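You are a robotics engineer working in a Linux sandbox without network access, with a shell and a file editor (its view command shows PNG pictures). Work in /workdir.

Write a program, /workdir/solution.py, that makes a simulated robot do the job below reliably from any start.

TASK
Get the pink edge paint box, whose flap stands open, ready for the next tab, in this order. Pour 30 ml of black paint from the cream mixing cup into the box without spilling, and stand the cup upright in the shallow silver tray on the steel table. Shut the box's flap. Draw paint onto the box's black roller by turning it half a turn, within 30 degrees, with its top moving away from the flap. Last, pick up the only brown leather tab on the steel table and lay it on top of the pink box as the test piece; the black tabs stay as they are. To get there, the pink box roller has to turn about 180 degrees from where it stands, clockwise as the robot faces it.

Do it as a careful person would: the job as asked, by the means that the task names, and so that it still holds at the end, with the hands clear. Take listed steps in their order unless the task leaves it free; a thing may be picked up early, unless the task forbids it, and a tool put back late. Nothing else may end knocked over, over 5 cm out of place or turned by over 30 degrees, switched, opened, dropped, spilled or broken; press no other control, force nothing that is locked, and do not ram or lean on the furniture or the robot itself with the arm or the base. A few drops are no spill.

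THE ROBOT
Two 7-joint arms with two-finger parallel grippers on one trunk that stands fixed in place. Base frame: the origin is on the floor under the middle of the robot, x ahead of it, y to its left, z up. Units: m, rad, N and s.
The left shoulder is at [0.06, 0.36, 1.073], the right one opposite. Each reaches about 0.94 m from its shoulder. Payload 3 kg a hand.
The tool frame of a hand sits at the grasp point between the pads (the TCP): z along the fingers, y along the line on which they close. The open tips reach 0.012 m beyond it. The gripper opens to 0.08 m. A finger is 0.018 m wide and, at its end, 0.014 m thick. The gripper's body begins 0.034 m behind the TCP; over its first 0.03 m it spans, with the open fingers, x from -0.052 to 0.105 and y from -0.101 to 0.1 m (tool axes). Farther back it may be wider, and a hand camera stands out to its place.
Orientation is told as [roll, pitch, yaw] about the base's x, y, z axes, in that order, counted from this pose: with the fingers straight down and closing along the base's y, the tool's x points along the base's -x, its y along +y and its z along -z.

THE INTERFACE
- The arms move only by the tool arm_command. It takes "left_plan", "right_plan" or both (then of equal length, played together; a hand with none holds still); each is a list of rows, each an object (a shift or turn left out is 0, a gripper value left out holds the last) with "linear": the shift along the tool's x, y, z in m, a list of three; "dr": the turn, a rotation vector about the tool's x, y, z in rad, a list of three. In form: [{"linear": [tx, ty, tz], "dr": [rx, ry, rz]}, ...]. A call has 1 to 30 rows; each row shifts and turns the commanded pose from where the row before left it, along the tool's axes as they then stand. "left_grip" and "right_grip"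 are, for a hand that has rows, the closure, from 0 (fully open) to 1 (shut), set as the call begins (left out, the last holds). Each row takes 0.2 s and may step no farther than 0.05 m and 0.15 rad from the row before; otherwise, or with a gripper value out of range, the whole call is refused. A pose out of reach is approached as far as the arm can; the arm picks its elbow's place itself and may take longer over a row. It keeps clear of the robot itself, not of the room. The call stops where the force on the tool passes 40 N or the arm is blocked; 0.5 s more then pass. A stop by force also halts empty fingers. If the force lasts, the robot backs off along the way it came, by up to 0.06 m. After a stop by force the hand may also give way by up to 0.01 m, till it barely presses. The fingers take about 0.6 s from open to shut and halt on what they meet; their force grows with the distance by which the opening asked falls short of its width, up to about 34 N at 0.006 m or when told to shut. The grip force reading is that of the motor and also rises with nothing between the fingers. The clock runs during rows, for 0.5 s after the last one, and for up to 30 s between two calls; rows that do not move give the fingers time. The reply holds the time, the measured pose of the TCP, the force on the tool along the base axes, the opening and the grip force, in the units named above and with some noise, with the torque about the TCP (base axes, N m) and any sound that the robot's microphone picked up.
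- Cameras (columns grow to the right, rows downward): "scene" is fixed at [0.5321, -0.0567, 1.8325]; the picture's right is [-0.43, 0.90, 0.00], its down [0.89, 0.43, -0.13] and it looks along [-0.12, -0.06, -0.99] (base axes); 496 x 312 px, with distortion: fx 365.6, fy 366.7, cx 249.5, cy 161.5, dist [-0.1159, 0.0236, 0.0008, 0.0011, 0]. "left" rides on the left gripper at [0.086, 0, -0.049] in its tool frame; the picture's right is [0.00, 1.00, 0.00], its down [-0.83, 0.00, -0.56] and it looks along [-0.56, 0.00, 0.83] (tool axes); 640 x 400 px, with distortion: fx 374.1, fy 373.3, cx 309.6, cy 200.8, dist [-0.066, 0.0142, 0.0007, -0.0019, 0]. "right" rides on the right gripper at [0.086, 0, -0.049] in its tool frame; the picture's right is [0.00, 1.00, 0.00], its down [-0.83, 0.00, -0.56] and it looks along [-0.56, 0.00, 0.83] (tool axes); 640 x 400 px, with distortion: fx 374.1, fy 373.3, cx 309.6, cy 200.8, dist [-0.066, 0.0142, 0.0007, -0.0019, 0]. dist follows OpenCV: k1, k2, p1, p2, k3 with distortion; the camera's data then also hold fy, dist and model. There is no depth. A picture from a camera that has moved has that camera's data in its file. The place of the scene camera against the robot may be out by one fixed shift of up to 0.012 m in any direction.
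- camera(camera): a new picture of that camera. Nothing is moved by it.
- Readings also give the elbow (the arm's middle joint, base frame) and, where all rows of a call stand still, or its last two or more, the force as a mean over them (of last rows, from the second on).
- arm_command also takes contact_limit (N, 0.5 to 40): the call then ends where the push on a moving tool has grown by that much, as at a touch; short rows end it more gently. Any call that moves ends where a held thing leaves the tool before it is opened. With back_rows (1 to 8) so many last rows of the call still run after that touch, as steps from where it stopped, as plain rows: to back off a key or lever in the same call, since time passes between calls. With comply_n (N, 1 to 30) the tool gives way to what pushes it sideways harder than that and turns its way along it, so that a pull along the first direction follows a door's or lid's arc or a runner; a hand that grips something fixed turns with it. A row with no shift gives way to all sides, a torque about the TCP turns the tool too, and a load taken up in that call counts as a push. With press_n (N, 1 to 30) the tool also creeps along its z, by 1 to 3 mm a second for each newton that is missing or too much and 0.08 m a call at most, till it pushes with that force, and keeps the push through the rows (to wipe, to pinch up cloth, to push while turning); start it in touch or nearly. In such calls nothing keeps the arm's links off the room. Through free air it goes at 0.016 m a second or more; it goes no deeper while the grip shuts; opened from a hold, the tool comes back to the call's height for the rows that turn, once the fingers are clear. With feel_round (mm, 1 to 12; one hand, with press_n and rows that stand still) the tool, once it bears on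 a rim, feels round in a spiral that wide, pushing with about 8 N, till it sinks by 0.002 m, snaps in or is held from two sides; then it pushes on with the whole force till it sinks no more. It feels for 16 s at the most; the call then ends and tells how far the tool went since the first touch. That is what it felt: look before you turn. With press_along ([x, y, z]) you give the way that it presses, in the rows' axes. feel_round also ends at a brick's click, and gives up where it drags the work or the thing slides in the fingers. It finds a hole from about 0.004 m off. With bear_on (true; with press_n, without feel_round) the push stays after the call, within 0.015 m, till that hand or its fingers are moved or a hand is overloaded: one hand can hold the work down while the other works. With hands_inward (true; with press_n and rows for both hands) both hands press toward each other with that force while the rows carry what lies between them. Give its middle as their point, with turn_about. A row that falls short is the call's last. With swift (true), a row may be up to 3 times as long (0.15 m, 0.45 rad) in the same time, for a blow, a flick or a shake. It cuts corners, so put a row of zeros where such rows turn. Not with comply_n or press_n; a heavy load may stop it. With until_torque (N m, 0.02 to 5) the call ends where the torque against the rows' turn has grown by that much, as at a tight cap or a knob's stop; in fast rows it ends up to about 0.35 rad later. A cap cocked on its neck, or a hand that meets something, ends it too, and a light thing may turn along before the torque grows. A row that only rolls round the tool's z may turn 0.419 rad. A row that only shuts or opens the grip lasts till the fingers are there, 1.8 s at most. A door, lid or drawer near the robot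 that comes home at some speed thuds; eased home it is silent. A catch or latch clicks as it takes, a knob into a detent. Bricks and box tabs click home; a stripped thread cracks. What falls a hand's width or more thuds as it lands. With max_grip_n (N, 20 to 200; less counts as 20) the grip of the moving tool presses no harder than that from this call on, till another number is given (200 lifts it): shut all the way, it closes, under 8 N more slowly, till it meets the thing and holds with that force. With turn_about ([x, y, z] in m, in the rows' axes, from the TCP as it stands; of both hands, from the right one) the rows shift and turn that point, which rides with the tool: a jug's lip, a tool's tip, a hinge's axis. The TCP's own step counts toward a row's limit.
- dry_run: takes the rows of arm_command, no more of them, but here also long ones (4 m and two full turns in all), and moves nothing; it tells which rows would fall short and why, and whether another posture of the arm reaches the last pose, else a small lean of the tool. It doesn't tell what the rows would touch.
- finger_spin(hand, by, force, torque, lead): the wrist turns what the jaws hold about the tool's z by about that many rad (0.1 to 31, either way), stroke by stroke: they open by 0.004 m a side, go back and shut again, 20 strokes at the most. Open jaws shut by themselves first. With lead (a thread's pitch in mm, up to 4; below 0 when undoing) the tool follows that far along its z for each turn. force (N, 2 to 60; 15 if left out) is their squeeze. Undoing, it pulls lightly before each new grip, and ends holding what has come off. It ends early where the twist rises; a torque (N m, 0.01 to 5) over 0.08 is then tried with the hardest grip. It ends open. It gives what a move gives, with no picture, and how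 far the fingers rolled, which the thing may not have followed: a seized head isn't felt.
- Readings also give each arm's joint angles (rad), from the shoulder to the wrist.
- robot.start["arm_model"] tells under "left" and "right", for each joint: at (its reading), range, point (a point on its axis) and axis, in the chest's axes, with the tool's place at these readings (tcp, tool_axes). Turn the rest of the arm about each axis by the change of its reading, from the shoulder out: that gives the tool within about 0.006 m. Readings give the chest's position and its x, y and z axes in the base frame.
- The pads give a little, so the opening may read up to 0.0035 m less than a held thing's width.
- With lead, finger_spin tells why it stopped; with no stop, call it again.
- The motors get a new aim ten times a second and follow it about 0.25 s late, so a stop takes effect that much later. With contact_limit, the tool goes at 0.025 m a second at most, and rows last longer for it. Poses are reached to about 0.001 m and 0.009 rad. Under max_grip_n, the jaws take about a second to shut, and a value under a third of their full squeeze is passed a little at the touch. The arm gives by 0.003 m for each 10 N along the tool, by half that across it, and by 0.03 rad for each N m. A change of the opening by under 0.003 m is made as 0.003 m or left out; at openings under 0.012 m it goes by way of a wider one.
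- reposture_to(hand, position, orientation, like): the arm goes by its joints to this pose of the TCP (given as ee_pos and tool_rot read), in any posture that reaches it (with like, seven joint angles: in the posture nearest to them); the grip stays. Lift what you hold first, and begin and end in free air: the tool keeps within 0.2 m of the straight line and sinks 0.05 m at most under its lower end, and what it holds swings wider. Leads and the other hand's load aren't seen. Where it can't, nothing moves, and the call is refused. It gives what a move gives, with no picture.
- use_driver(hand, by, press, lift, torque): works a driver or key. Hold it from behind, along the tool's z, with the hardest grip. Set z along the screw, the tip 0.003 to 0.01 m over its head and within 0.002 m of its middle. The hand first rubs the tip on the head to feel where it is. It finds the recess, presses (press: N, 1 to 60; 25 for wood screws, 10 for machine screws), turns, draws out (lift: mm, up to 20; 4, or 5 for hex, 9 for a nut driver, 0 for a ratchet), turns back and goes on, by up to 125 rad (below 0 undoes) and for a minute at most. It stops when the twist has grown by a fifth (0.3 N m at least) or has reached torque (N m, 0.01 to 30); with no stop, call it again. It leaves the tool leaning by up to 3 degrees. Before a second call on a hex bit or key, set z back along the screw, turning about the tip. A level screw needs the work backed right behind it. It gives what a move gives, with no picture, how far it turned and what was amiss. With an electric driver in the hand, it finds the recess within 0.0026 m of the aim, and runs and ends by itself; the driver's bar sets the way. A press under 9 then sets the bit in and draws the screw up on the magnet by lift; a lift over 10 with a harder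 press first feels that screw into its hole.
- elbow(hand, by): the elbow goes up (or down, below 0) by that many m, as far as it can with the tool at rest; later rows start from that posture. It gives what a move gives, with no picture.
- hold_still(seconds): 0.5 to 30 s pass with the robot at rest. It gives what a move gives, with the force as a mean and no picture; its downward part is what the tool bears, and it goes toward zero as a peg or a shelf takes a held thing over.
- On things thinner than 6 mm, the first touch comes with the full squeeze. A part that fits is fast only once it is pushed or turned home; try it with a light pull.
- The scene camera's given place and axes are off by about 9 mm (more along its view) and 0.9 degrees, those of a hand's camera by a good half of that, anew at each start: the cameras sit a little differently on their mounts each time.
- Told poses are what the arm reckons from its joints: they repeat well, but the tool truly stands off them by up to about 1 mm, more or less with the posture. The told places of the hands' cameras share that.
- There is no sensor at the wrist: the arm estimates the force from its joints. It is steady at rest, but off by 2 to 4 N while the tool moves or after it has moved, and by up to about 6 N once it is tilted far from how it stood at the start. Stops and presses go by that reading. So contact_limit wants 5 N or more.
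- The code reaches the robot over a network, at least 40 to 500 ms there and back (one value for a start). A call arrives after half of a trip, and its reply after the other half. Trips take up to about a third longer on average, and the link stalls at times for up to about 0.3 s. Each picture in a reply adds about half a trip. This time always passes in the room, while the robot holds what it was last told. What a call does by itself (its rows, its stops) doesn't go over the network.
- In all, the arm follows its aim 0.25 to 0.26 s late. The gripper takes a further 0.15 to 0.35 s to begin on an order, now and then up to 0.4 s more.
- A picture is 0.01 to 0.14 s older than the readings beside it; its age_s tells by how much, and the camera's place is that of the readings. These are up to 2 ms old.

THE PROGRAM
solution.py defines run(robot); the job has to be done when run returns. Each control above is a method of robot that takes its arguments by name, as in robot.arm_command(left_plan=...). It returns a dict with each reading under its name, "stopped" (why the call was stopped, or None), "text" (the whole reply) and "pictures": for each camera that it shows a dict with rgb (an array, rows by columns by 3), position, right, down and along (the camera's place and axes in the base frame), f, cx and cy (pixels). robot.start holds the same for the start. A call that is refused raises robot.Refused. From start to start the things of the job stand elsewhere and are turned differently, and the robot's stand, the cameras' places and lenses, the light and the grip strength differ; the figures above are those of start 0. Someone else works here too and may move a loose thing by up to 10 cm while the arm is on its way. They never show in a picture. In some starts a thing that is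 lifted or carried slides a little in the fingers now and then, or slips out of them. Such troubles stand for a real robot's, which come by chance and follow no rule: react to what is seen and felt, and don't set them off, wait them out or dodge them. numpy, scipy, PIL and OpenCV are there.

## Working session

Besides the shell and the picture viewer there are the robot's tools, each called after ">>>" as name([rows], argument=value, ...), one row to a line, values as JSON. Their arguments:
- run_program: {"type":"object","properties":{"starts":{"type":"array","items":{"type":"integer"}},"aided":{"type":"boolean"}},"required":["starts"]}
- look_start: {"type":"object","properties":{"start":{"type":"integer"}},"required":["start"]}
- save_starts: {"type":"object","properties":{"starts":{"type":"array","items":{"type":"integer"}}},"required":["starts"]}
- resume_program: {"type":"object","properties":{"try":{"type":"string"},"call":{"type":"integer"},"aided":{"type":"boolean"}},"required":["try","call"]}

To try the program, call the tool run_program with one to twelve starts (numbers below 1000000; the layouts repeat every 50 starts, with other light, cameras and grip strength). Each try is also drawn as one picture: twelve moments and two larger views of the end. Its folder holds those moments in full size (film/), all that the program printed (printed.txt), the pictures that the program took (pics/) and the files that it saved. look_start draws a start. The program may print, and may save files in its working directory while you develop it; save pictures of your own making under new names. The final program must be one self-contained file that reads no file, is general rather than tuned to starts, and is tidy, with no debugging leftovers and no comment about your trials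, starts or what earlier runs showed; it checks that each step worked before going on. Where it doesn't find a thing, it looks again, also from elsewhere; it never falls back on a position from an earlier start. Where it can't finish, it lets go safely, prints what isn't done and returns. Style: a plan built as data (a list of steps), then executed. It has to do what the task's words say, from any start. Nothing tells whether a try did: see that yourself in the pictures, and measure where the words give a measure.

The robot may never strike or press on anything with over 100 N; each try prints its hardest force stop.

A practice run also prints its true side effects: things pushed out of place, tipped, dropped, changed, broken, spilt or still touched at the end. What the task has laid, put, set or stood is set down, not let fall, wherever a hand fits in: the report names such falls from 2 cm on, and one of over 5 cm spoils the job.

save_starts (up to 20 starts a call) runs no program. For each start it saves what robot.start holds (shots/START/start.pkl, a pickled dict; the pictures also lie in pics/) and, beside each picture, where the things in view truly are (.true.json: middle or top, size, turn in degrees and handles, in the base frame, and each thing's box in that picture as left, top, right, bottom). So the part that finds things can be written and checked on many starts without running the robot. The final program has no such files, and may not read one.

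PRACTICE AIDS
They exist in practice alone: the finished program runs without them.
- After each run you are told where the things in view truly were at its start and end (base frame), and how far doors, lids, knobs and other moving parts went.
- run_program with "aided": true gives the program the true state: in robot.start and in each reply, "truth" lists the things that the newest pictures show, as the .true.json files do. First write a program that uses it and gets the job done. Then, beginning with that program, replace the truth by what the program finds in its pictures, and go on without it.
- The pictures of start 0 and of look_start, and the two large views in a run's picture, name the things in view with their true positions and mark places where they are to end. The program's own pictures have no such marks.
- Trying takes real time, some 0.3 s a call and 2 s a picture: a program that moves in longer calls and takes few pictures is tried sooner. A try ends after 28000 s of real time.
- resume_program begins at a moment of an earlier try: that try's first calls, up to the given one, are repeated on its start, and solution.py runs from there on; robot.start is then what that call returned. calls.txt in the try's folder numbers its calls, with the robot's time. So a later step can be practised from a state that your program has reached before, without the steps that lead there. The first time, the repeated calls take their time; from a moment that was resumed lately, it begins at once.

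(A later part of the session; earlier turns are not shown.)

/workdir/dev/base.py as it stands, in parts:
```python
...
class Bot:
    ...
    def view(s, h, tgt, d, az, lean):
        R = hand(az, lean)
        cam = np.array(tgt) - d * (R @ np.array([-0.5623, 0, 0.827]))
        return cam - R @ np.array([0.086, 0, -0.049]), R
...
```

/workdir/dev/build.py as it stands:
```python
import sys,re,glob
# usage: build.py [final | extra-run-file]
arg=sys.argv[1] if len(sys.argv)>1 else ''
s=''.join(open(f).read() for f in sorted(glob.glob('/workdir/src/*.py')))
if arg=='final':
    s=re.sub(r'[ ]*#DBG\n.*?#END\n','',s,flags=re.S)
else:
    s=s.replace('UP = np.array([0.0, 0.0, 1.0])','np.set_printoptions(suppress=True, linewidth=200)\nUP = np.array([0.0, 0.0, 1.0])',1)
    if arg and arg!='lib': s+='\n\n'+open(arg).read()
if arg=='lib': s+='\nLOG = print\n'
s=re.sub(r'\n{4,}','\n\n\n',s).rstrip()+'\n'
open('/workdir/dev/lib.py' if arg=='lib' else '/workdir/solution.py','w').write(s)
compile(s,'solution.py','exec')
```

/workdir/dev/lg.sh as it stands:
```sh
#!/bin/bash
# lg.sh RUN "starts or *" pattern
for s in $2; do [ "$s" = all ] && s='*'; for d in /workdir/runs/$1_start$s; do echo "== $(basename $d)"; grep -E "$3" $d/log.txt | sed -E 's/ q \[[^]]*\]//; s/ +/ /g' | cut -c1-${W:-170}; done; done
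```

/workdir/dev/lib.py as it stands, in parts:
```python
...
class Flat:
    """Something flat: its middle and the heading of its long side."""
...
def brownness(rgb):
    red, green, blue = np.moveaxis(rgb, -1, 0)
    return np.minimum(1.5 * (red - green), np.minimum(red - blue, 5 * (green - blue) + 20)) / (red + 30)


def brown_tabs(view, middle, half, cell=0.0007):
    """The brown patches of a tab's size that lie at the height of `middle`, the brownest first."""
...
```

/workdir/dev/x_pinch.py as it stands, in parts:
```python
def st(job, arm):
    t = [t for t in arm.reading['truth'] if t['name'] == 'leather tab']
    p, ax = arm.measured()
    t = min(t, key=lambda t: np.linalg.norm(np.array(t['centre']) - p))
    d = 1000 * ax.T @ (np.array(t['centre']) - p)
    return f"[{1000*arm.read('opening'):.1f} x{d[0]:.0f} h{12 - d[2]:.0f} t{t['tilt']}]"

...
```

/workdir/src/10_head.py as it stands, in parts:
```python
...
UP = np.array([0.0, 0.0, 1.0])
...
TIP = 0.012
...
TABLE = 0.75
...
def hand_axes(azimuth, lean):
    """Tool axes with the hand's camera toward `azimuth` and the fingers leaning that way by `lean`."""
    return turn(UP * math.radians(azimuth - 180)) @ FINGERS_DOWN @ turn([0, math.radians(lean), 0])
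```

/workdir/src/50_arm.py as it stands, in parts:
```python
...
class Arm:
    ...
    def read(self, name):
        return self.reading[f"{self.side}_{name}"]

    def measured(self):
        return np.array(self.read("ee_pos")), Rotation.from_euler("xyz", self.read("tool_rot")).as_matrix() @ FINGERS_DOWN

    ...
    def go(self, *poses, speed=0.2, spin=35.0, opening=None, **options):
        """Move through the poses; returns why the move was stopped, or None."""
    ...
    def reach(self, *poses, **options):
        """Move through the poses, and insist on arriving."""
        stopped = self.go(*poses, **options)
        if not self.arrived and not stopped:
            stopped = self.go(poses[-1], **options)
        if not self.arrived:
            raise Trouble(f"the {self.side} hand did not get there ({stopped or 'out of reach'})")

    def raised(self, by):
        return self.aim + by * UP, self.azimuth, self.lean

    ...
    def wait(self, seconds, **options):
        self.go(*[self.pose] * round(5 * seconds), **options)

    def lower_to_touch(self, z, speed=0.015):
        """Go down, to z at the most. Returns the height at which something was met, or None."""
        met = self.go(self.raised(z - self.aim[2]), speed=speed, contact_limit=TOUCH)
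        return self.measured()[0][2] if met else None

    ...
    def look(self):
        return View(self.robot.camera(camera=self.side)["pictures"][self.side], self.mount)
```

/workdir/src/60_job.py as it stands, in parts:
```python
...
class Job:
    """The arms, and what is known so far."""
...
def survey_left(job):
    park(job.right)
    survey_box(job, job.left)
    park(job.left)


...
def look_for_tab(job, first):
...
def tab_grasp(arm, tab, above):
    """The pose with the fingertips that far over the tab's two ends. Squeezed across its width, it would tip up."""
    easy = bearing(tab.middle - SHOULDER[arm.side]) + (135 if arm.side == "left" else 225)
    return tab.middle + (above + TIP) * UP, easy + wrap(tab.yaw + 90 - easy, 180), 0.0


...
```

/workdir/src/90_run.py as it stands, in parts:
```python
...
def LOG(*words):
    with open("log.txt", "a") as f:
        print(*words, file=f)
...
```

View /tmp/m.png

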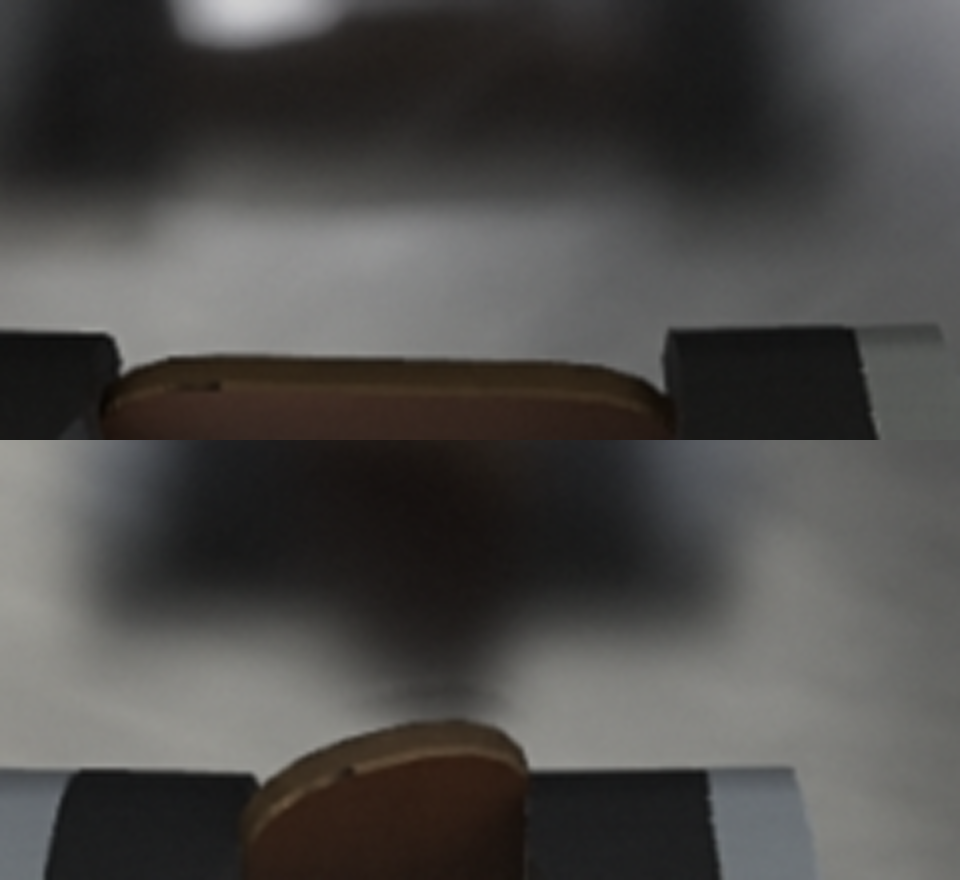

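>>> run_program(starts=[2,4], aided=true)

```text
start 2: the program ran to its end; ended at 216 s after 167 calls; force stops 0; side effects: none; picture: runs/021_start2/film.png
truly, at the start (base frame, m): mixing cup middle [0.556, -0.136, 0.795], turned 88.0 degrees; edge paint box middle [0.41, -0.094, 0.788], turned -95.0 degrees; drying tray middle [0.75, -0.145, 0.758], turned 0.0 degrees; pink paint box flap middle [0.41, -0.095, 0.838], turned to 115.0 degrees (shut 0.0, open 115.0); pink box roller middle [0.408, -0.124, 0.794], turned to 0.0 degrees (shut 0.0, open 360.0); leather tab middle [0.491, 0.347, 0.751], turned -144.0 degrees; leather tab middle [0.534, -0.064, 0.753], turned -30.0 degrees; round bamboo stand middle [0.424, -0.099, 0.759], turned -90.0 degrees; leather tab middle [0.641, -0.057, 0.764], turned 36.0 degrees; leather tab middle [0.642, -0.063, 0.76], turned 22.0 degrees; leather tab middle [0.523, -0.046, 0.759], turned -12.0 degrees; leather tab middle [0.51, -0.044, 0.761], turned 11.0 degrees; leather tab middle [0.61, -0.057, 0.754], turned 63.0 degrees; leather tab middle [0.543, -0.047, 0.754], turned -25.0 degrees; leather tab middle [0.52, -0.053, 0.753], turned 18.0 degrees; leather tab middle [0.589, -0.055, 0.751], turned -28.0 degrees
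truly, at the end (base frame, m): mixing cup middle [0.556, -0.136, 0.795], turned 88.0 degrees; edge paint box middle [0.41, -0.094, 0.788], turned -95.0 degrees; drying tray middle [0.75, -0.145, 0.758], turned 0.0 degrees; pink paint box flap middle [0.41, -0.095, 0.838], turned to 115.0 degrees (shut 0.0, open 115.0); pink box roller middle [0.408, -0.124, 0.794], turned to 0.0 degrees (shut 0.0, open 360.0); leather tab middle [0.493, 0.367, 0.751], turned -136.0 degrees; wiping rag middle [0.486, 0.243, 0.76], its own corners [[0.407, 0.287, 0.759], [0.412, 0.191, 0.762], [0.56, 0.17, 0.757], [0.552, 0.263, 0.76]], 39% lying open; leather tab middle [0.569, 0.142, 0.758], turned 1.0 degrees; leather tab middle [0.532, 0.13, 0.754], turned 33.0 degrees; leather tab middle [0.559, 0.123, 0.757], turned 5.0 degrees; leather tab middle [0.497, 0.114, 0.753], turned -79.0 degrees; leather tab middle [0.595, 0.13, 0.758], turned -39.0 degrees; leather tab middle [0.622, 0.14, 0.758], turned -68.0 degrees; leather tab middle [0.644, 0.148, 0.754], turned 14.0 degrees; leather tab middle [0.515, 0.102, 0.751], turned -96.0 degrees; leather tab middle [0.397, 0.114, 0.751], turned -66.0 degrees
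truly, parts that move: pink paint box flap turns from 0 (shut) to 115 (open) degrees: 115 at the start, 115 to 115 on the way, 115 at the end; pink box roller turns from 0 (shut) to 360 (open) degrees: 0 at the start, 0 to 0 on the way, 0 at the end

start 4: the program ran to its end; ended at 249 s after 174 calls; force stops 0; side effects: none; picture: runs/021_start4/film.png
truly, at the start (base frame, m): mixing cup middle [0.547, -0.162, 0.795], turned 126.0 degrees; edge paint box middle [0.36, -0.094, 0.788], turned -95.0 degrees; drying tray middle [0.7, -0.145, 0.758], turned 0.0 degrees; pink paint box flap middle [0.36, -0.095, 0.838], turned to 115.0 degrees (shut 0.0, open 115.0); pink box roller middle [0.358, -0.124, 0.794], turned to 0.0 degrees (shut 0.0, open 360.0); leather tab middle [0.47, 0.41, 0.751], turned 143.0 degrees; leather tab middle [0.639, 0.176, 0.758], turned -51.0 degrees; leather tab middle [0.642, 0.151, 0.759], turned 30.0 degrees; leather tab middle [0.684, 0.171, 0.757], turned -33.0 degrees; leather tab middle [0.666, 0.174, 0.756], turned -36.0 degrees; leather tab middle [0.656, 0.152, 0.756], turned -8.0 degrees; leather tab middle [0.681, 0.14, 0.757], turned -89.0 degrees; leather tab middle [0.675, 0.169, 0.754], turned 8.0 degrees; leather tab middle [0.622, 0.162, 0.756], turned -4.0 degrees; leather tab middle [0.638, 0.175, 0.754], turned -52.0 degrees; leather tab middle [0.645, 0.133, 0.757], turned -15.0 degrees
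truly, at the end (base frame, m): mixing cup middle [0.547, -0.162, 0.795], turned 126.0 degrees; edge paint box middle [0.36, -0.094, 0.788], turned -95.0 degrees; drying tray middle [0.7, -0.145, 0.758], turned 0.0 degrees; pink paint box flap middle [0.36, -0.095, 0.838], turned to 115.0 degrees (shut 0.0, open 115.0); pink box roller middle [0.358, -0.124, 0.794], turned to 0.0 degrees (shut 0.0, open 360.0); leather tab middle [0.472, 0.456, 0.751], turned -20.0 degrees; wiping rag middle [0.436, 0.243, 0.76], its own corners [[0.357, 0.287, 0.759], [0.362, 0.191, 0.762], [0.51, 0.17, 0.757], [0.502, 0.263, 0.76]], 39% lying open; leather tab middle [0.519, 0.142, 0.758], turned 1.0 degrees; leather tab middle [0.639, 0.176, 0.758], turned -51.0 degrees; leather tab middle [0.482, 0.13, 0.754], turned 33.0 degrees; leather tab middle [0.622, 0.162, 0.756], turned -4.0 degrees; leather tab middle [0.572, 0.14, 0.758], turned -68.0 degrees; leather tab middle [0.594, 0.148, 0.754], turned 14.0 degrees; leather tab middle [0.545, 0.13, 0.758], turned -39.0 degrees; leather tab middle [0.509, 0.123, 0.757], turned 5.0 degrees; leather tab middle [0.447, 0.114, 0.753], turned -79.0 degrees
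truly, parts that move: pink paint box flap turns from 0 (shut) to 115 (open) degrees: 115 at the start, 115 to 115 on the way, 115 at the end; pink box roller turns from 0 (shut) to 360 (open) degrees: 0 at the start, 0 to 0 on the way, 0 at the end
```

```bash
cd /workdir && W=420 dev/lg.sh 021 all "^V "
```

```text
== 021_start2
V V0 dz 0.0001 op 0 g20 c1 z 0.7624 [30.4 x0 h2 t3][30.4 x0 h2 t3][30.4 x0 h2 t3] gf 17.1 |[30.4 x1 h2 t3] 0[30.4 x1 h2 t3] 2[30.4 x0 h1 t3] 5[30.4 x1 h1 t2] 6[30.4 x1 h1 t3] 7[30.4 x0 h2 t3]
V V1 dz 0.0001 op 0 g20 c1 z 0.7624 [30.5 x-1 h1 t0][30.5 x-1 h1 t0][30.5 x-1 h1 t0] gf 16.9 |[30.5 x-1 h1 t0] 0[30.5 x-0 h1 t0] 2[30.5 x-1 h1 t0] 3[30.5 x-1 h0 t0] 4[30.5 x-1 h1 t0] 6[30.5 x-0 h1 t0] 7[30.5 x-1 h0 t0]
V V2 dz 0.0005 op 0 g20 c1 z 0.7624 [30.4 x0 h0 t0][30.4 x0 h0 t0][30.4 x0 h0 t0] gf 17.3 |[30.4 x-0 h0 t0] 0[30.4 x-0 h0 t0] 2[30.4 x-0 h1 t1] 3[30.4 x-1 h0 t0] 4[18.6 x1 h-20 t0] LOST
V V3 dz 0.0005 op 0 g20 c1 z 0.7623 [29.7 x-0 h5 t14][29.7 x-0 h5 t14][29.7 x-0 h5 t14] gf 17.4 |[29.7 x0 h4 t14] 0[29.7 x-0 h4 t14] 2[29.7 x0 h5 t14] 3[29.7 x-0 h4 t14] 4[29.7 x0 h5 t14] 5[29.7 x0 h4 t14] 6[29.7 x-1 h4 t14] 7[29.7 x0 h4 t14]
V V4 dz 0.0001 op 0.0304 g200 c1 z 0.7624 [30.2 x-0 h2 t1][30.2 x-0 h2 t1][30.2 x-0 h2 t1] gf 27.7 |[30.2 x0 h1 t1] 0[30.2 x0 h2 t1] 2[30.2 x-0 h2 t0] 3[30.2 x-0 h1 t0] 4[30.2 x-0 h2 t0] 5[30.2 x-0 h1 t0] 6[30.2 x-1 h1 t1] 7[30.2 x-0 h1 t1]
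V V5 dz 0.0001 op 0.03 g200 c1 z 0.7624 [31.0 x1 h3 t4][31.0 x-0 h3 t4][31.0 x-0 h3 t4] gf 3.8 |[31.0 x-0 h2 t4] 0[31.0 x-0 h2 t4] 2[31.0 x-0 h3 t4] 3[31.0 x1 h2 t4] 4[31.0 x-0 h2 t4] 5[31.0 x0 h2 t4] 6[31.0 x1 h2 t4] 7[31.0 x1 h2 t3]
V V6 dz 0.0001 op 0 g200 c1 z 0.7625 [29.7 x-0 h5 t11][29.7 x-0 h5 t11][29.7 x-0 h5 t11] gf 30.2 |[29.7 x-0 h5 t11] 0[29.7 x-1 h5 t11] 3[29.7 x-0 h5 t11] 4[29.7 x0 h5 t11] 6[29.7 x-0 h5 t11] 7[29.7 x-1 h5 t11]
== 021_start4
V V0 dz 0.0001 op 0 g20 c1 z 0.7623 [30.4 x-0 h1 t0][30.4 x-0 h1 t0][30.4 x-1 h0 t1] gf 19.9 |[30.4 x-1 h1 t1] 0[30.4 x-1 h1 t1] 2[30.4 x-0 h1 t0] 3[30.4 x-1 h0 t1] 4[30.4 x-1 h1 t0] 5[14.5 x-14 h-25 t0] LOST
V V1 dz 0.0001 op 0 g20 c1 z 0.7624 [29.7 x-0 h6 t12][29.7 x-0 h6 t12][29.7 x-0 h6 t12] gf 19.4 |[29.7 x0 h5 t12] 0[29.7 x0 h5 t12] 2[29.7 x-1 h5 t12] 3[29.7 x-1 h5 t11] 4[29.7 x-1 h5 t12] 5[29.7 x0 h5 t12] 6[29.7 x-1 h5 t12] 7[29.7 x0 h5 t12]
V V2 dz 0.0005 op 0 g20 c1 z 0.762 [30.1 x-0 h4 t6][30.1 x-0 h4 t6][30.1 x-0 h4 t6] gf 19.7 |[30.1 x-1 h4 t6] 0[30.1 x-1 h4 t6] 6[30.1 x-1 h3 t6] 7[22.4 x16 h-13 t180] LOST
V V3 dz 0.0005 op 0 g20 c1 z 0.7623 [30.4 x-0 h2 t179][30.4 x-0 h1 t179][30.4 x-0 h1 t179] gf 19.5 |[30.4 x0 h1 t179] 0[30.4 x-1 h1 t179] 2[30.4 x-0 h1 t178] 3[30.4 x-1 h1 t178] 6[30.4 x-1 h1 t179]
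V V4 dz 0.0001 op 0.0304 g200 c1 z 0.762 [31.2 x-0 h3 t179][31.2 x-0 h3 t179][31.2 x-0 h3 t179] gf 2.3 |[31.2 x-0 h3 t179] 0[31.2 x-0 h3 t179] 2[31.2 x-0 h2 t179] 4[31.2 x-1 h3 t179] 6[31.2 x-0 h3 t179]
V V5 dz 0.0001 op 0.03 g200 c1 z 0.7621 [31.0 x0 h5 t180][31.0 x0 h5 t180][31.0 x0 h5 t180] gf 2.7 |[31.0 x-0 h5 t180] 0[31.0 x-0 h5 t180] 2[31.0 x-0 h4 t180] 3[31.0 x-0 h3 t180] 4[31.0 x1 h2 t180] 5[31.0 x-1 h3 t180] 6[31.0 x-0 h1 t180] 7[29.9 x-15 h-24 t180] LOST
V V6 dz 0.0001 op 0 g200 c1 z 0.7628 [30.4 x-1 h7 t178][30.4 x-1 h7 t178][30.4 x-0 h7 t177] gf 24.7 |[30.4 x0 h6 t179] 0[30.4 x0 h6 t179] 2[30.4 x-0 h6 t179] 3[30.4 x0 h7 t179] 4[30.4 x-0 h7 t179] 5[30.4 x-1 h7 t179] 7[30.4 x-0 h7 t179]
```

```bash
cd /workdir && cat > dev/x_pinch2.py <<'E'
def edge(view):
    """height over the fingertips of the tab's two ends, from the top edge of its picture"""
    rgb = view.rgb
    b = brownness(gaussian_filter(rgb, (.7, .7, 0)))
    cx = view.middle[0]; out = []
    for c in (cx - 35, cx + 35):
        col = b[330:, int(c) - 6:int(c) + 6].mean(1)
        hi = col[-4:].mean(); lo = np.median(col[:15])
        i = len(col) - 1
        while i > 0 and col[i] > lo + .35 * (hi - lo): i -= 1
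        out.append(330 + i + (lo + .35 * (hi - lo) - col[i]) / (col[min(i + 1, len(col) - 1)] - col[i] + 1e-9))
    return out

def run(robot):
    job = Job(robot); arm = job.left
    survey_left(job)
    tab = look_for_tab(job, [])
    for n in range(3):
        arm.reach(tab_grasp(arm, tab, 0.06), opening=.043, max_grip_n=20)
        seen = brown_tabs(arm.look(), tab.middle, 0.12)
        tab = seen[0] if seen else look_for_tab(job, [tab.middle])
        arm.reach(tab_grasp(arm, tab, 0.06), tab_grasp(arm, tab, 0.003), speed=0.08)
        met = arm.lower_to_touch(TABLE + TIP - 0.004, speed=0.005)
        arm.go(arm.raised(.0001))
        arm.wait(1, opening=0)
        arm.go(arm.raised(0.008), speed=0.02)
        v = arm.look(); e0 = np.array(edge(v))
        out = f"V{n} {st(job, arm)} {e0.round(1)}"
        p = arm.pose
        moves = {'w': lambda: arm.wait(2), 'slow': lambda: arm.go((p[0] + [0, .04, 0], p[1], 0), p, speed=.04),
                 'spin': lambda: arm.go((p[0], p[1] + 35, 0), p), 'up': lambda: arm.go((p[0] + [0, 0, .04], p[1], 0), p, speed=.15),
                 'x': lambda: arm.go((p[0] + [.05, 0, 0], p[1], 0), p, speed=.15), 'y': lambda: arm.go((p[0] + [0, .05, 0], p[1], 0), p, speed=.15)}
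        for k in list(moves) * 2:
            moves[k]()
            if arm.read('opening') < .028: out += f' {k} LOST'; break
            e = np.array(edge(arm.look())); out += f" {k}{(e - e0)[0]:+.1f}{(e - e0)[1]:+.1f}"; e0 = e
        LOG('V', out, st(job, arm))
        arm.go(p); arm.go(arm.raised(-0.007 * ('LOST' not in out)), speed=.02); arm.wait(1.0, opening=.043); arm.go(arm.raised(.02))
        if 'LOST' in out: tab = look_for_tab(job, [tab.middle])
E
sed -n '1,6p' dev/x_pinch.py > /tmp/x.py; cat dev/x_pinch2.py >> /tmp/x.py; python dev/build.py /tmp/x.py
```

```text
(no output)
```

>>> run_program(starts=[9,2,47], aided=true)

```text
start 9: the program ran to its end; ended at 152 s after 121 calls; force stops 0; side effects: none; picture: runs/022_start9/film.png
truly, at the start (base frame, m): mixing cup middle [0.65, -0.194, 0.795], turned -23.0 degrees; edge paint box middle [0.46, -0.144, 0.788], turned -95.0 degrees; drying tray middle [0.8, -0.195, 0.758], turned 0.0 degrees; pink paint box flap middle [0.46, -0.145, 0.838], turned to 115.0 degrees (shut 0.0, open 115.0); pink box roller middle [0.458, -0.174, 0.794], turned to 0.0 degrees (shut 0.0, open 360.0); leather tab middle [0.498, 0.35, 0.751], turned 128.0 degrees; wiping rag middle [0.536, 0.193, 0.76], its own corners [[0.457, 0.237, 0.759], [0.462, 0.141, 0.762], [0.61, 0.12, 0.757], [0.602, 0.213, 0.76]], 39% lying open; leather tab middle [0.619, 0.092, 0.758], turned 1.0 degrees; leather tab middle [0.599, 0.126, 0.751], turned -45.0 degrees; leather tab middle [0.582, 0.08, 0.754], turned 33.0 degrees; leather tab middle [0.616, 0.082, 0.756], turned -33.0 degrees; leather tab middle [0.609, 0.073, 0.757], turned 5.0 degrees; leather tab middle [0.57, 0.075, 0.752], turned 75.0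 degrees; leather tab middle [0.626, 0.097, 0.753], turned 3.0 degrees; leather tab middle [0.539, 0.078, 0.751], turned -40.0 degrees; leather tab middle [0.616, 0.076, 0.754], turned 3.0 degrees
truly, at the end (base frame, m): mixing cup middle [0.65, -0.194, 0.795], turned -23.0 degrees; edge paint box middle [0.46, -0.144, 0.788], turned -95.0 degrees; drying tray middle [0.8, -0.195, 0.758], turned 0.0 degrees; pink paint box flap middle [0.46, -0.145, 0.838], turned to 115.0 degrees (shut 0.0, open 115.0); pink box roller middle [0.458, -0.174, 0.794], turned to 0.0 degrees (shut 0.0, open 360.0); leather tab middle [0.496, 0.352, 0.751], turned 127.0 degrees; wiping rag middle [0.536, 0.193, 0.76], its own corners [[0.457, 0.237, 0.759], [0.462, 0.141, 0.762], [0.61, 0.12, 0.757], [0.602, 0.213, 0.76]], 39% lying open; leather tab middle [0.582, 0.08, 0.754], turned 33.0 degrees; leather tab middle [0.619, 0.092, 0.758], turned 1.0 degrees; leather tab middle [0.446, 0.064, 0.751], turned -66.0 degrees; leather tab middle [0.547, 0.064, 0.753], turned -79.0 degrees; leather tab middle [0.47, 0.053, 0.751], turned -68.0 degrees; leather tab middle [0.609, 0.073, 0.757], turned 5.0 degrees; leather tab middle [0.424, 0.057, 0.751], turned -88.0 degrees; leather tab middle [0.565, 0.052, 0.751], turned -96.0 degrees; leather tab middle [0.645, 0.08, 0.758], turned -39.0 degrees
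truly, parts that move: pink paint box flap turns from 0 (shut) to 115 (open) degrees: 115 at the start, 115 to 115 on the way, 115 at the end; pink box roller turns from 0 (shut) to 360 (open) degrees: 0 at the start, 0 to 0 on the way, 0 at the end

start 2: the program ran to its end; ended at 136 s after 121 calls; force stops 0; side effects: none; picture: runs/022_start2/film.png
truly, at the start (base frame, m): mixing cup middle [0.556, -0.136, 0.795], turned 88.0 degrees; edge paint box middle [0.41, -0.094, 0.788], turned -95.0 degrees; drying tray middle [0.75, -0.145, 0.758], turned 0.0 degrees; pink paint box flap middle [0.41, -0.095, 0.838], turned to 115.0 degrees (shut 0.0, open 115.0); pink box roller middle [0.408, -0.124, 0.794], turned to 0.0 degrees (shut 0.0, open 360.0); leather tab middle [0.491, 0.347, 0.751], turned -144.0 degrees; leather tab middle [0.534, -0.064, 0.753], turned -30.0 degrees; round bamboo stand middle [0.424, -0.099, 0.759], turned -90.0 degrees; leather tab middle [0.641, -0.057, 0.764], turned 36.0 degrees; leather tab middle [0.642, -0.063, 0.76], turned 22.0 degrees; leather tab middle [0.523, -0.046, 0.759], turned -12.0 degrees; leather tab middle [0.51, -0.044, 0.761], turned 11.0 degrees; leather tab middle [0.61, -0.057, 0.754], turned 63.0 degrees; leather tab middle [0.543, -0.047, 0.754], turned -25.0 degrees; leather tab middle [0.52, -0.053, 0.753], turned 18.0 degrees; leather tab middle [0.589, -0.055, 0.751], turned -28.0 degrees
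truly, at the end (base frame, m): mixing cup middle [0.556, -0.136, 0.795], turned 88.0 degrees; edge paint box middle [0.41, -0.094, 0.788], turned -95.0 degrees; drying tray middle [0.75, -0.145, 0.758], turned 0.0 degrees; pink paint box flap middle [0.41, -0.095, 0.838], turned to 115.0 degrees (shut 0.0, open 115.0); pink box roller middle [0.408, -0.124, 0.794], turned to 0.0 degrees (shut 0.0, open 360.0); leather tab middle [0.493, 0.347, 0.751], turned -144.0 degrees; wiping rag middle [0.486, 0.243, 0.76], its own corners [[0.407, 0.287, 0.759], [0.412, 0.191, 0.762], [0.56, 0.17, 0.757], [0.552, 0.263, 0.76]], 39% lying open; leather tab middle [0.569, 0.142, 0.758], turned 1.0 degrees; leather tab middle [0.532, 0.13, 0.754], turned 33.0 degrees; leather tab middle [0.497, 0.114, 0.753], turned -79.0 degrees; leather tab middle [0.559, 0.123, 0.757], turned 5.0 degrees; leather tab middle [0.595, 0.13, 0.758], turned -39.0 degrees; leather tab middle [0.622, 0.14, 0.758], turned -68.0 degrees; leather tab middle [0.515, 0.102, 0.751], turned -96.0 degrees; leather tab middle [0.644, 0.148, 0.754], turned 14.0 degrees; leather tab middle [0.397, 0.114, 0.751], turned -66.0 degrees
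truly, parts that move: pink paint box flap turns from 0 (shut) to 115 (open) degrees: 115 at the start, 115 to 115 on the way, 115 at the end; pink box roller turns from 0 (shut) to 360 (open) degrees: 0 at the start, 0 to 0 on the way, 0 at the end

start 47: the program ran to its end; ended at 144 s after 121 calls; force stops 0; side effects: none; picture: runs/022_start47/film.png
truly, at the start (base frame, m): mixing cup middle [0.622, -0.196, 0.795], turned -54.0 degrees; edge paint box middle [0.46, -0.144, 0.788], turned -95.0 degrees; drying tray middle [0.8, -0.195, 0.758], turned 0.0 degrees; pink paint box flap middle [0.46, -0.145, 0.838], turned to 115.0 degrees (shut 0.0, open 115.0); pink box roller middle [0.458, -0.174, 0.794], turned to 0.0 degrees (shut 0.0, open 360.0); leather tab middle [0.546, 0.345, 0.751], turned 39.0 degrees; leather tab middle [0.47, 0.053, 0.751], turned -68.0 degrees; leather tab middle [0.447, 0.064, 0.751], turned -66.0 degrees; leather tab middle [0.424, 0.057, 0.751], turned -88.0 degrees; leather tab middle [0.539, 0.077, 0.751], turned -40.0 degrees; leather tab middle [0.547, 0.064, 0.753], turned -79.0 degrees; leather tab middle [0.541, 0.005, 0.758], turned 54.0 degrees; leather tab middle [0.562, 0.008, 0.761], turned -64.0 degrees; leather tab middle [0.578, 0.033, 0.761], turned 74.0 degrees; leather tab middle [0.526, -0.002, 0.754], turned 37.0 degrees; leather tab middle [0.521, -0.025, 0.76], turned -30.0 degrees
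truly, at the end (base frame, m): mixing cup middle [0.622, -0.196, 0.795], turned -54.0 degrees; edge paint box middle [0.46, -0.144, 0.788], turned -95.0 degrees; drying tray middle [0.8, -0.195, 0.758], turned 0.0 degrees; pink paint box flap middle [0.46, -0.145, 0.838], turned to 115.0 degrees (shut 0.0, open 115.0); pink box roller middle [0.458, -0.174, 0.794], turned to 0.0 degrees (shut 0.0, open 360.0); leather tab middle [0.548, 0.346, 0.751], turned 39.0 degrees; wiping rag middle [0.536, 0.193, 0.76], its own corners [[0.457, 0.237, 0.759], [0.462, 0.141, 0.762], [0.61, 0.12, 0.757], [0.602, 0.213, 0.76]], 39% lying open; leather tab middle [0.619, 0.092, 0.758], turned 1.0 degrees; leather tab middle [0.582, 0.08, 0.754], turned 33.0 degrees; leather tab middle [0.609, 0.073, 0.757], turned 5.0 degrees; leather tab middle [0.547, 0.064, 0.753], turned -79.0 degrees; leather tab middle [0.645, 0.08, 0.758], turned -39.0 degrees; leather tab middle [0.672, 0.09, 0.758], turned -68.0 degrees; leather tab middle [0.694, 0.098, 0.754], turned 14.0 degrees; leather tab middle [0.739, 0.126, 0.758], turned -51.0 degrees; leather tab middle [0.722, 0.112, 0.756], turned -4.0 degrees
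truly, parts that move: pink paint box flap turns from 0 (shut) to 115 (open) degrees: 115 at the start, 115 to 115 on the way, 115 at the end; pink box roller turns from 0 (shut) to 360 (open) degrees: 0 at the start, 0 to 0 on the way, 0 at the end
```

```bash
cd /workdir && W=420 dev/lg.sh 022 all "^V "
```

```text
== 022_start2
V V0 [30.4 x-2 h1 t2] [1.8548184e+08 4.9853168e+07] w-1702320.0-1536788.0 slow+2690736.0+1735456.0 spin+3698944.0+3666224.0 up-4947504.0+1268156.0 x+2873232.0-9217128.0 y+1196768.0+7662600.0 w-1720832.0-3074324.0 slow-1942128.0+1674056.0 spin+863392.0+551060.0 up-2886224.0-370696.0 x+8792848.0+681832.0 y-5606624.0-1193636.0 [30.4 x-2 h1 t3]
V V1 [30.4 x-1 h1 t0] [1.815771e+08 5.671426e+07] w+3952656.0-3345776.0 slow+2635744.0-37752.0 spin-1878736.0+2134892.0 up+3850640.0+3334776.0 x-9152176.0-2732716.0 y+13870752.0-3470272.0 w-16773440.0+5180560.0 slow+5129520.0-2626300.0 spin-3948896.0-542756.0 up+7173296.0+315304.0 x+1519920.0+3664692.0 y+3386144.0-408596.0 [30.4 x-1 h1 t0]
V V2 [30.4 x-1 h2 t2] [1.9288934e+08 5.6315624e+07] w-11025728.0+1530048.0 slow+4961296.0-309884.0 spin+908784.0+2037376.0 up-2573936.0-3560832.0 x+1198320.0-1064928.0 y+3595408.0-5789360.0 w-2866624.0+10839848.0 slow-1814720.0-8717952.0 spin+2723936.0+6316892.0 up+4087152.0+3256576.0 x+2322288.0-6113004.0 y+1190960.0-1329720.0 [30.4 x-1 h2 t2]
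== 022_start47
V V0 [30.4 x-0 h3 t2] [1.8673826e+08 2.0794126e+08] w+44176.0+10702864.0 slow-2347328.0-5440592.0 spin+3290128.0-3737328.0 up-13176208.0+5788464.0 x+14130944.0-5874096.0 y-9247072.0-3684688.0 w+14715904.0+4414864.0 slow-14987664.0+1170080.0 spin+7823120.0+2813952.0 up-552768.0-5451536.0 x-4948416.0+7387152.0 y-459296.0-7511888.0 [30.4 x-0 h3 t2]
V V1 [30.4 x0 h4 t0] [1.8157909e+08 2.0635934e+08] w+922944.0-3832912.0 slow-8728928.0-4880176.0 spin+3899280.0+6833456.0 up+10521952.0+1426928.0 x-6350208.0-2431632.0 y-4734160.0+9383760.0 w+38208.0-5713856.0 slow+6602768.0+5509184.0 spin-10709120.0-344608.0 up+9560000.0+133552.0 x-8187360.0-6948880.0 y+8178160.0+6501088.0 [30.4 x0 h4 t0]
V V2 [30.7 x0 h5 t3] [1.7494667e+08 2.1308651e+08] w+2127968.0+2186000.0 slow+4705216.0-8665808.0 spin-1046064.0-11326976.0 up+3986976.0+5174608.0 x-2474368.0+2714800.0 y-3679504.0+2095264.0 w-1526784.0+3076352.0 slow+13610848.0-5545472.0 spin-2612208.0+127760.0 up-56048096.0+12472848.0 x-2326096.0+2630288.0 y-121583824.0-115499288.0 [30.4 x1 h0 t2]
== 022_start9
V V0 [30.4 x1 h5 t2] [385.6 388.8] w-0.1+0.0 slow-0.0-0.1 spin-0.1-0.1 up+0.1+0.1 x-0.1-0.1 y+0.0+0.2 w-0.0-0.1 slow-11.9-12.6 spin-0.1-0.2 up+0.2+0.0 x-0.2-0.0 y-9.2-10.2 [30.4 x0 h0 t1]
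V V1 [30.4 x-0 h1 t0] [367.9 369.4] w+0.0-0.2 slow-0.2-0.1 spin+0.0+0.1 up+0.2+0.1 x-0.1-0.2 y+0.1-0.1 w-0.1+0.1 slow-0.0-0.1 spin+0.0+0.1 up+0.0-0.0 x+0.0+0.0 y+0.0+0.0 [30.4 x0 h1 t0]
V V2 [30.4 x-0 h0 t1] [368.5 371.2] w+0.0-0.0 slow-0.1+0.0 spin+0.1-0.1 up-0.0+0.2 x-0.1-0.2 y-0.1-0.0 w+0.0-0.0 slow+0.0+0.0 spin-0.0-0.0 up-0.0+0.0 x+0.1+0.1 y-0.0-0.1 [30.4 x-0 h0 t1]
```

```bash
cd /workdir && cat > dev/x_pinch3.py <<'E'
def tt(arm):
    t = [t for t in arm.reading['truth'] if t['name'] == 'leather tab']
    p, ax = arm.measured()
    return min(t, key=lambda t: np.linalg.norm(np.array(t['centre']) - p))

def run(robot):
    job = Job(robot); arm = job.left
    survey_left(job)
    tab = look_for_tab(job, [])
    arm.reach(tab_grasp(arm, tab, 0.06), opening=.045); arm.look()
    arm.reach(tab_grasp(arm, tab, 0.003), speed=0.08)
    z0 = arm.lower_to_touch(TABLE + TIP - 0.004, speed=0.005)
    arm.go(arm.raised(.0003)); z0 = arm.measured()[0][2]
    res = {v: [] for v in VARIANTS}
    for k in range(N):
        for v in VARIANTS:
            dz, grip, wide, dx, dy, dyaw, roll = v
            t = tt(arm)
            if abs(t['tilt'] - 90) < 80: LOG('V on edge'); arm.go(arm.raised(.01)); break
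            p, az, ln = tab_grasp(arm, Flat(np.array(t['centre']), t['yaw']), 0)
            p = p + hand_axes(az, 0) @ [dx / 1000, dy / 1000, 0]; p[2] = z0 + dz / 1000
            arm.go((p + .001 * UP, az + dyaw, 0.), opening=wide / 1000, max_grip_n=grip)
            arm.go((p, az + dyaw, 0.), (p, az + dyaw, 0.))
            arm.wait(0.6, opening=0)
            t = tt(arm); tilt = min(t['tilt'], 180 - t['tilt'])
            h = 1000 * (t['centre'][2] - TABLE)
            res[v].append(f"{h:.0f}/{tilt}" if arm.read('opening') > .028 and arm.read('opening') < .033 else 'x')
            arm.wait(0.4, opening=.045)
    for v in VARIANTS: LOG('V', v, ' '.join(res[v]))

N = 10
VARIANTS = [(0, 20, 43, 0, 0, 0, 0), (0, 200, 43, 0, 0, 0, 0), (0, 200, 60, 0, 0, 0, 0), (0, 200, 36, 0, 0, 0, 0), (.6, 200, 43, 0, 0, 0, 0), (-.5, 200, 43, 0, 0, 0, 0),
            (0, 200, 43, 4, 0, 0, 0), (0, 200, 43, 0, 3, 0, 0), (0, 200, 43, -4, 0, 0, 0), (0, 200, 43, 0, -3, 0, 0), (1.1, 200, 43, 0, 0, 0, 0), (0, 200, 43, 0, 0, 10, 0)]
E
python dev/build.py dev/x_pinch3.py
```

```text
(no output)
```

>>> run_program(starts=[47,29], aided=true)

```text
start 47: the program ran to its end; ended at 255 s after 201 calls; force stops 4, the hardest at 40 N; side effects: none; picture: runs/023_start47/film.png
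truly, at the start (base frame, m): mixing cup middle [0.622, -0.196, 0.795], turned -54.0 degrees; edge paint box middle [0.46, -0.144, 0.788], turned -95.0 degrees; drying tray middle [0.8, -0.195, 0.758], turned 0.0 degrees; pink paint box flap middle [0.46, -0.145, 0.838], turned to 115.0 degrees (shut 0.0, open 115.0); pink box roller middle [0.458, -0.174, 0.794], turned to 0.0 degrees (shut 0.0, open 360.0); leather tab middle [0.546, 0.345, 0.751], turned 39.0 degrees; leather tab middle [0.47, 0.053, 0.751], turned -68.0 degrees; leather tab middle [0.447, 0.064, 0.751], turned -66.0 degrees; leather tab middle [0.424, 0.057, 0.751], turned -88.0 degrees; leather tab middle [0.539, 0.077, 0.751], turned -40.0 degrees; leather tab middle [0.547, 0.064, 0.753], turned -79.0 degrees; leather tab middle [0.541, 0.005, 0.758], turned 54.0 degrees; leather tab middle [0.562, 0.008, 0.761], turned -64.0 degrees; leather tab middle [0.578, 0.033, 0.761], turned 74.0 degrees; leather tab middle [0.526, -0.002, 0.754], turned 37.0 degrees; leather tab middle [0.521, -0.025, 0.76], turned -30.0 degrees
truly, at the end (base frame, m): mixing cup middle [0.622, -0.196, 0.795], turned -54.0 degrees; edge paint box middle [0.46, -0.144, 0.788], turned -95.0 degrees; drying tray middle [0.8, -0.195, 0.758], turned 0.0 degrees; pink paint box flap middle [0.46, -0.145, 0.838], turned to 115.0 degrees (shut 0.0, open 115.0); pink box roller middle [0.458, -0.174, 0.794], turned to 0.0 degrees (shut 0.0, open 360.0); leather tab middle [0.577, 0.342, 0.766], turned 113.0 degrees; wiping rag middle [0.536, 0.193, 0.76], its own corners [[0.457, 0.237, 0.759], [0.462, 0.141, 0.762], [0.61, 0.12, 0.757], [0.602, 0.213, 0.76]], 39% lying open; leather tab middle [0.619, 0.092, 0.758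], turned 1.0 degrees; leather tab middle [0.582, 0.08, 0.754], turned 33.0 degrees; leather tab middle [0.539, 0.077, 0.751], turned -40.0 degrees; leather tab middle [0.672, 0.09, 0.758], turned -68.0 degrees; leather tab middle [0.739, 0.126, 0.758], turned -51.0 degrees; leather tab middle [0.645, 0.08, 0.758], turned -39.0 degrees; leather tab middle [0.609, 0.073, 0.757], turned 5.0 degrees; leather tab middle [0.694, 0.098, 0.754], turned 14.0 degrees; leather tab middle [0.722, 0.112, 0.756], turned -4.0 degrees
truly, parts that move: pink paint box flap turns from 0 (shut) to 115 (open) degrees: 115 at the start, 115 to 115 on the way, 115 at the end; pink box roller turns from 0 (shut) to 360 (open) degrees: 0 at the start, 0 to 0 on the way, 0 at the end

start 29: the program ran to its end; ended at 85 s after 68 calls; force stops 0; side effects: none; picture: runs/023_start29/film.png
truly, at the start (base frame, m): mixing cup middle [0.516, -0.187, 0.795], turned 107.0 degrees; edge paint box middle [0.36, -0.144, 0.788], turned -95.0 degrees; drying tray middle [0.7, -0.195, 0.758], turned 0.0 degrees; pink paint box flap middle [0.36, -0.145, 0.838], turned to 115.0 degrees (shut 0.0, open 115.0); pink box roller middle [0.358, -0.174, 0.794], turned to 0.0 degrees (shut 0.0, open 360.0); leather tab middle [0.505, 0.296, 0.751], turned 152.0 degrees; leather tab middle [0.572, 0.09, 0.758], turned -68.0 degrees; leather tab middle [0.639, 0.126, 0.758], turned -51.0 degrees; leather tab middle [0.622, 0.112, 0.756], turned -4.0 degrees; leather tab middle [0.627, 0.121, 0.755], turned 25.0 degrees; leather tab middle [0.561, 0.09, 0.756], turned 33.0 degrees; leather tab middle [0.594, 0.098, 0.754], turned 14.0 degrees; leather tab middle [0.545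, 0.08, 0.758], turned -39.0 degrees; leather tab middle [0.642, 0.101, 0.759], turned 30.0 degrees; leather tab middle [0.519, 0.092, 0.758], turned 1.0 degrees; leather tab middle [0.638, 0.125, 0.754], turned -52.0 degrees
truly, at the end (base frame, m): mixing cup middle [0.516, -0.187, 0.795], turned 107.0 degrees; edge paint box middle [0.36, -0.144, 0.788], turned -95.0 degrees; drying tray middle [0.7, -0.195, 0.758], turned 0.0 degrees; pink paint box flap middle [0.36, -0.145, 0.838], turned to 115.0 degrees (shut 0.0, open 115.0); pink box roller middle [0.358, -0.174, 0.794], turned to 0.0 degrees (shut 0.0, open 360.0); leather tab middle [0.505, 0.297, 0.766], turned 150.0 degrees; wiping rag middle [0.436, 0.193, 0.76], its own corners [[0.357, 0.237, 0.759], [0.362, 0.141, 0.762], [0.51, 0.12, 0.757], [0.502, 0.213, 0.76]], 39% lying open; leather tab middle [0.519, 0.092, 0.758], turned 1.0 degrees; leather tab middle [0.562, 0.094, 0.752], turned 7.0 degrees; leather tab middle [0.627, 0.121, 0.755], turned 25.0 degrees; leather tab middle [0.561, 0.09, 0.756], turned 33.0 degrees; leather tab middle [0.639, 0.126, 0.758], turned -51.0 degrees; leather tab middle [0.572, 0.09, 0.758], turned -68.0 degrees; leather tab middle [0.622, 0.112, 0.756], turned -4.0 degrees; leather tab middle [0.482, 0.08, 0.754], turned 33.0 degrees; leather tab middle [0.594, 0.098, 0.754], turned 14.0 degrees
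truly, parts that move: pink paint box flap turns from 0 (shut) to 115 (open) degrees: 115 at the start, 115 to 115 on the way, 115 at the end; pink box roller turns from 0 (shut) to 360 (open) degrees: 0 at the start, 0 to 0 on the way, 0 at the end
```

```bash
cd /workdir && W=420 dev/lg.sh 023 all "^V "
```

```text
== 023_start29
V on edge
V on edge
V on edge
V on edge
V on edge
V on edge
V on edge
V on edge
V on edge
V on edge
V (0, 20, 43, 0, 0, 0, 0) 3/1
V (0, 200, 43, 0, 0, 0, 0) 4/0
V (0, 200, 60, 0, 0, 0, 0) 1/0
V (0, 200, 36, 0, 0, 0, 0) 1/0
V (0.6, 200, 43, 0, 0, 0, 0) 3/5
V (-0.5, 200, 43, 0, 0, 0, 0) 1/0
V (0, 200, 43, 4, 0, 0, 0) 4/1
V (0, 200, 43, 0, 3, 0, 0) 6/10
V (0, 200, 43, -4, 0, 0, 0) 4/0
V (0, 200, 43, 0, -3, 0, 0) x
V (1.1, 200, 43, 0, 0, 0, 0) 
V (0, 200, 43, 0, 0, 10, 0) 
== 023_start47
V on edge
V on edge
V on edge
V on edge
V on edge
V on edge
V on edge
V (0, 20, 43, 0, 0, 0, 0) 4/8 4/1 4/7 5/15
V (0, 200, 43, 0, 0, 0, 0) 4/8 3/0 4/7 4/5
V (0, 200, 60, 0, 0, 0, 0) 3/4 1/0 1/0 4/1
V (0, 200, 36, 0, 0, 0, 0) 1/0 5/9 1/0 4/6
V (0.6, 200, 43, 0, 0, 0, 0) 4/5 4/0 4/1 1/0
V (-0.5, 200, 43, 0, 0, 0, 0) 4/1 1/0 x 3/4
V (0, 200, 43, 4, 0, 0, 0) 3/2 6/2 x 4/2
V (0, 200, 43, 0, 3, 0, 0) 11/10 x 5/14 x
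V (0, 200, 43, -4, 0, 0, 0) 5/0 4/0 5/9
V (0, 200, 43, 0, -3, 0, 0) 5/8 5/9 7/12
V (1.1, 200, 43, 0, 0, 0, 0) x x 4/2
V (0, 200, 43, 0, 0, 10, 0) 3/4 7/2 7/14
```

```bash
cd /workdir && python - <<'E'
s=open('dev/x_pinch3.py').read()
s=s.replace("""if abs(t['tilt'] - 90) < 80: LOG('V on edge'); arm.go(arm.raised(.01)); break""",
"""for _ in range(3):
                if abs(t['tilt'] - 90) > 80: break
                arm.go(arm.raised(.012)); q = arm.pose; y = arm.aim_axes[:, 1]
                arm.go((q[0] + .03 * y, *q[1:]), (q[0] - .0 * y, *q[1:]), speed=.05); arm.go(arm.raised(.02)); t = tt(arm)
                arm.go(tab_grasp(arm, Flat(np.array(t['centre']), t['yaw']), 0.02)); t = tt(arm)""")
s=s.replace("""else 'x')""","""else f"x{1000 * arm.read('opening'):.0f}:{tilt}")""")
s=s[:s.index('N = 10')]+'''N = 12
VARIANTS = [(0, 20, 43, 4, 0, 0, 0), (0, 200, 43, 4, 0, 0, 0), (0, 20, 43, -4, 0, 0, 0), (0, 200, 43, -4, 0, 0, 0), (0, 20, 43, 7, 0, 0, 0), (0, 20, 43, -7, 0, 0, 0),
  (0, 20, 43, 0, 0, 10, 0), (0, 20, 43, 0, 0, 0, 0), (0, 20, 43, 0, 1, 0, 0)]
'''
open('dev/x_pinch3.py','w').write(s)
E
python dev/build.py dev/x_pinch3.py
```

```text
(no output)
```

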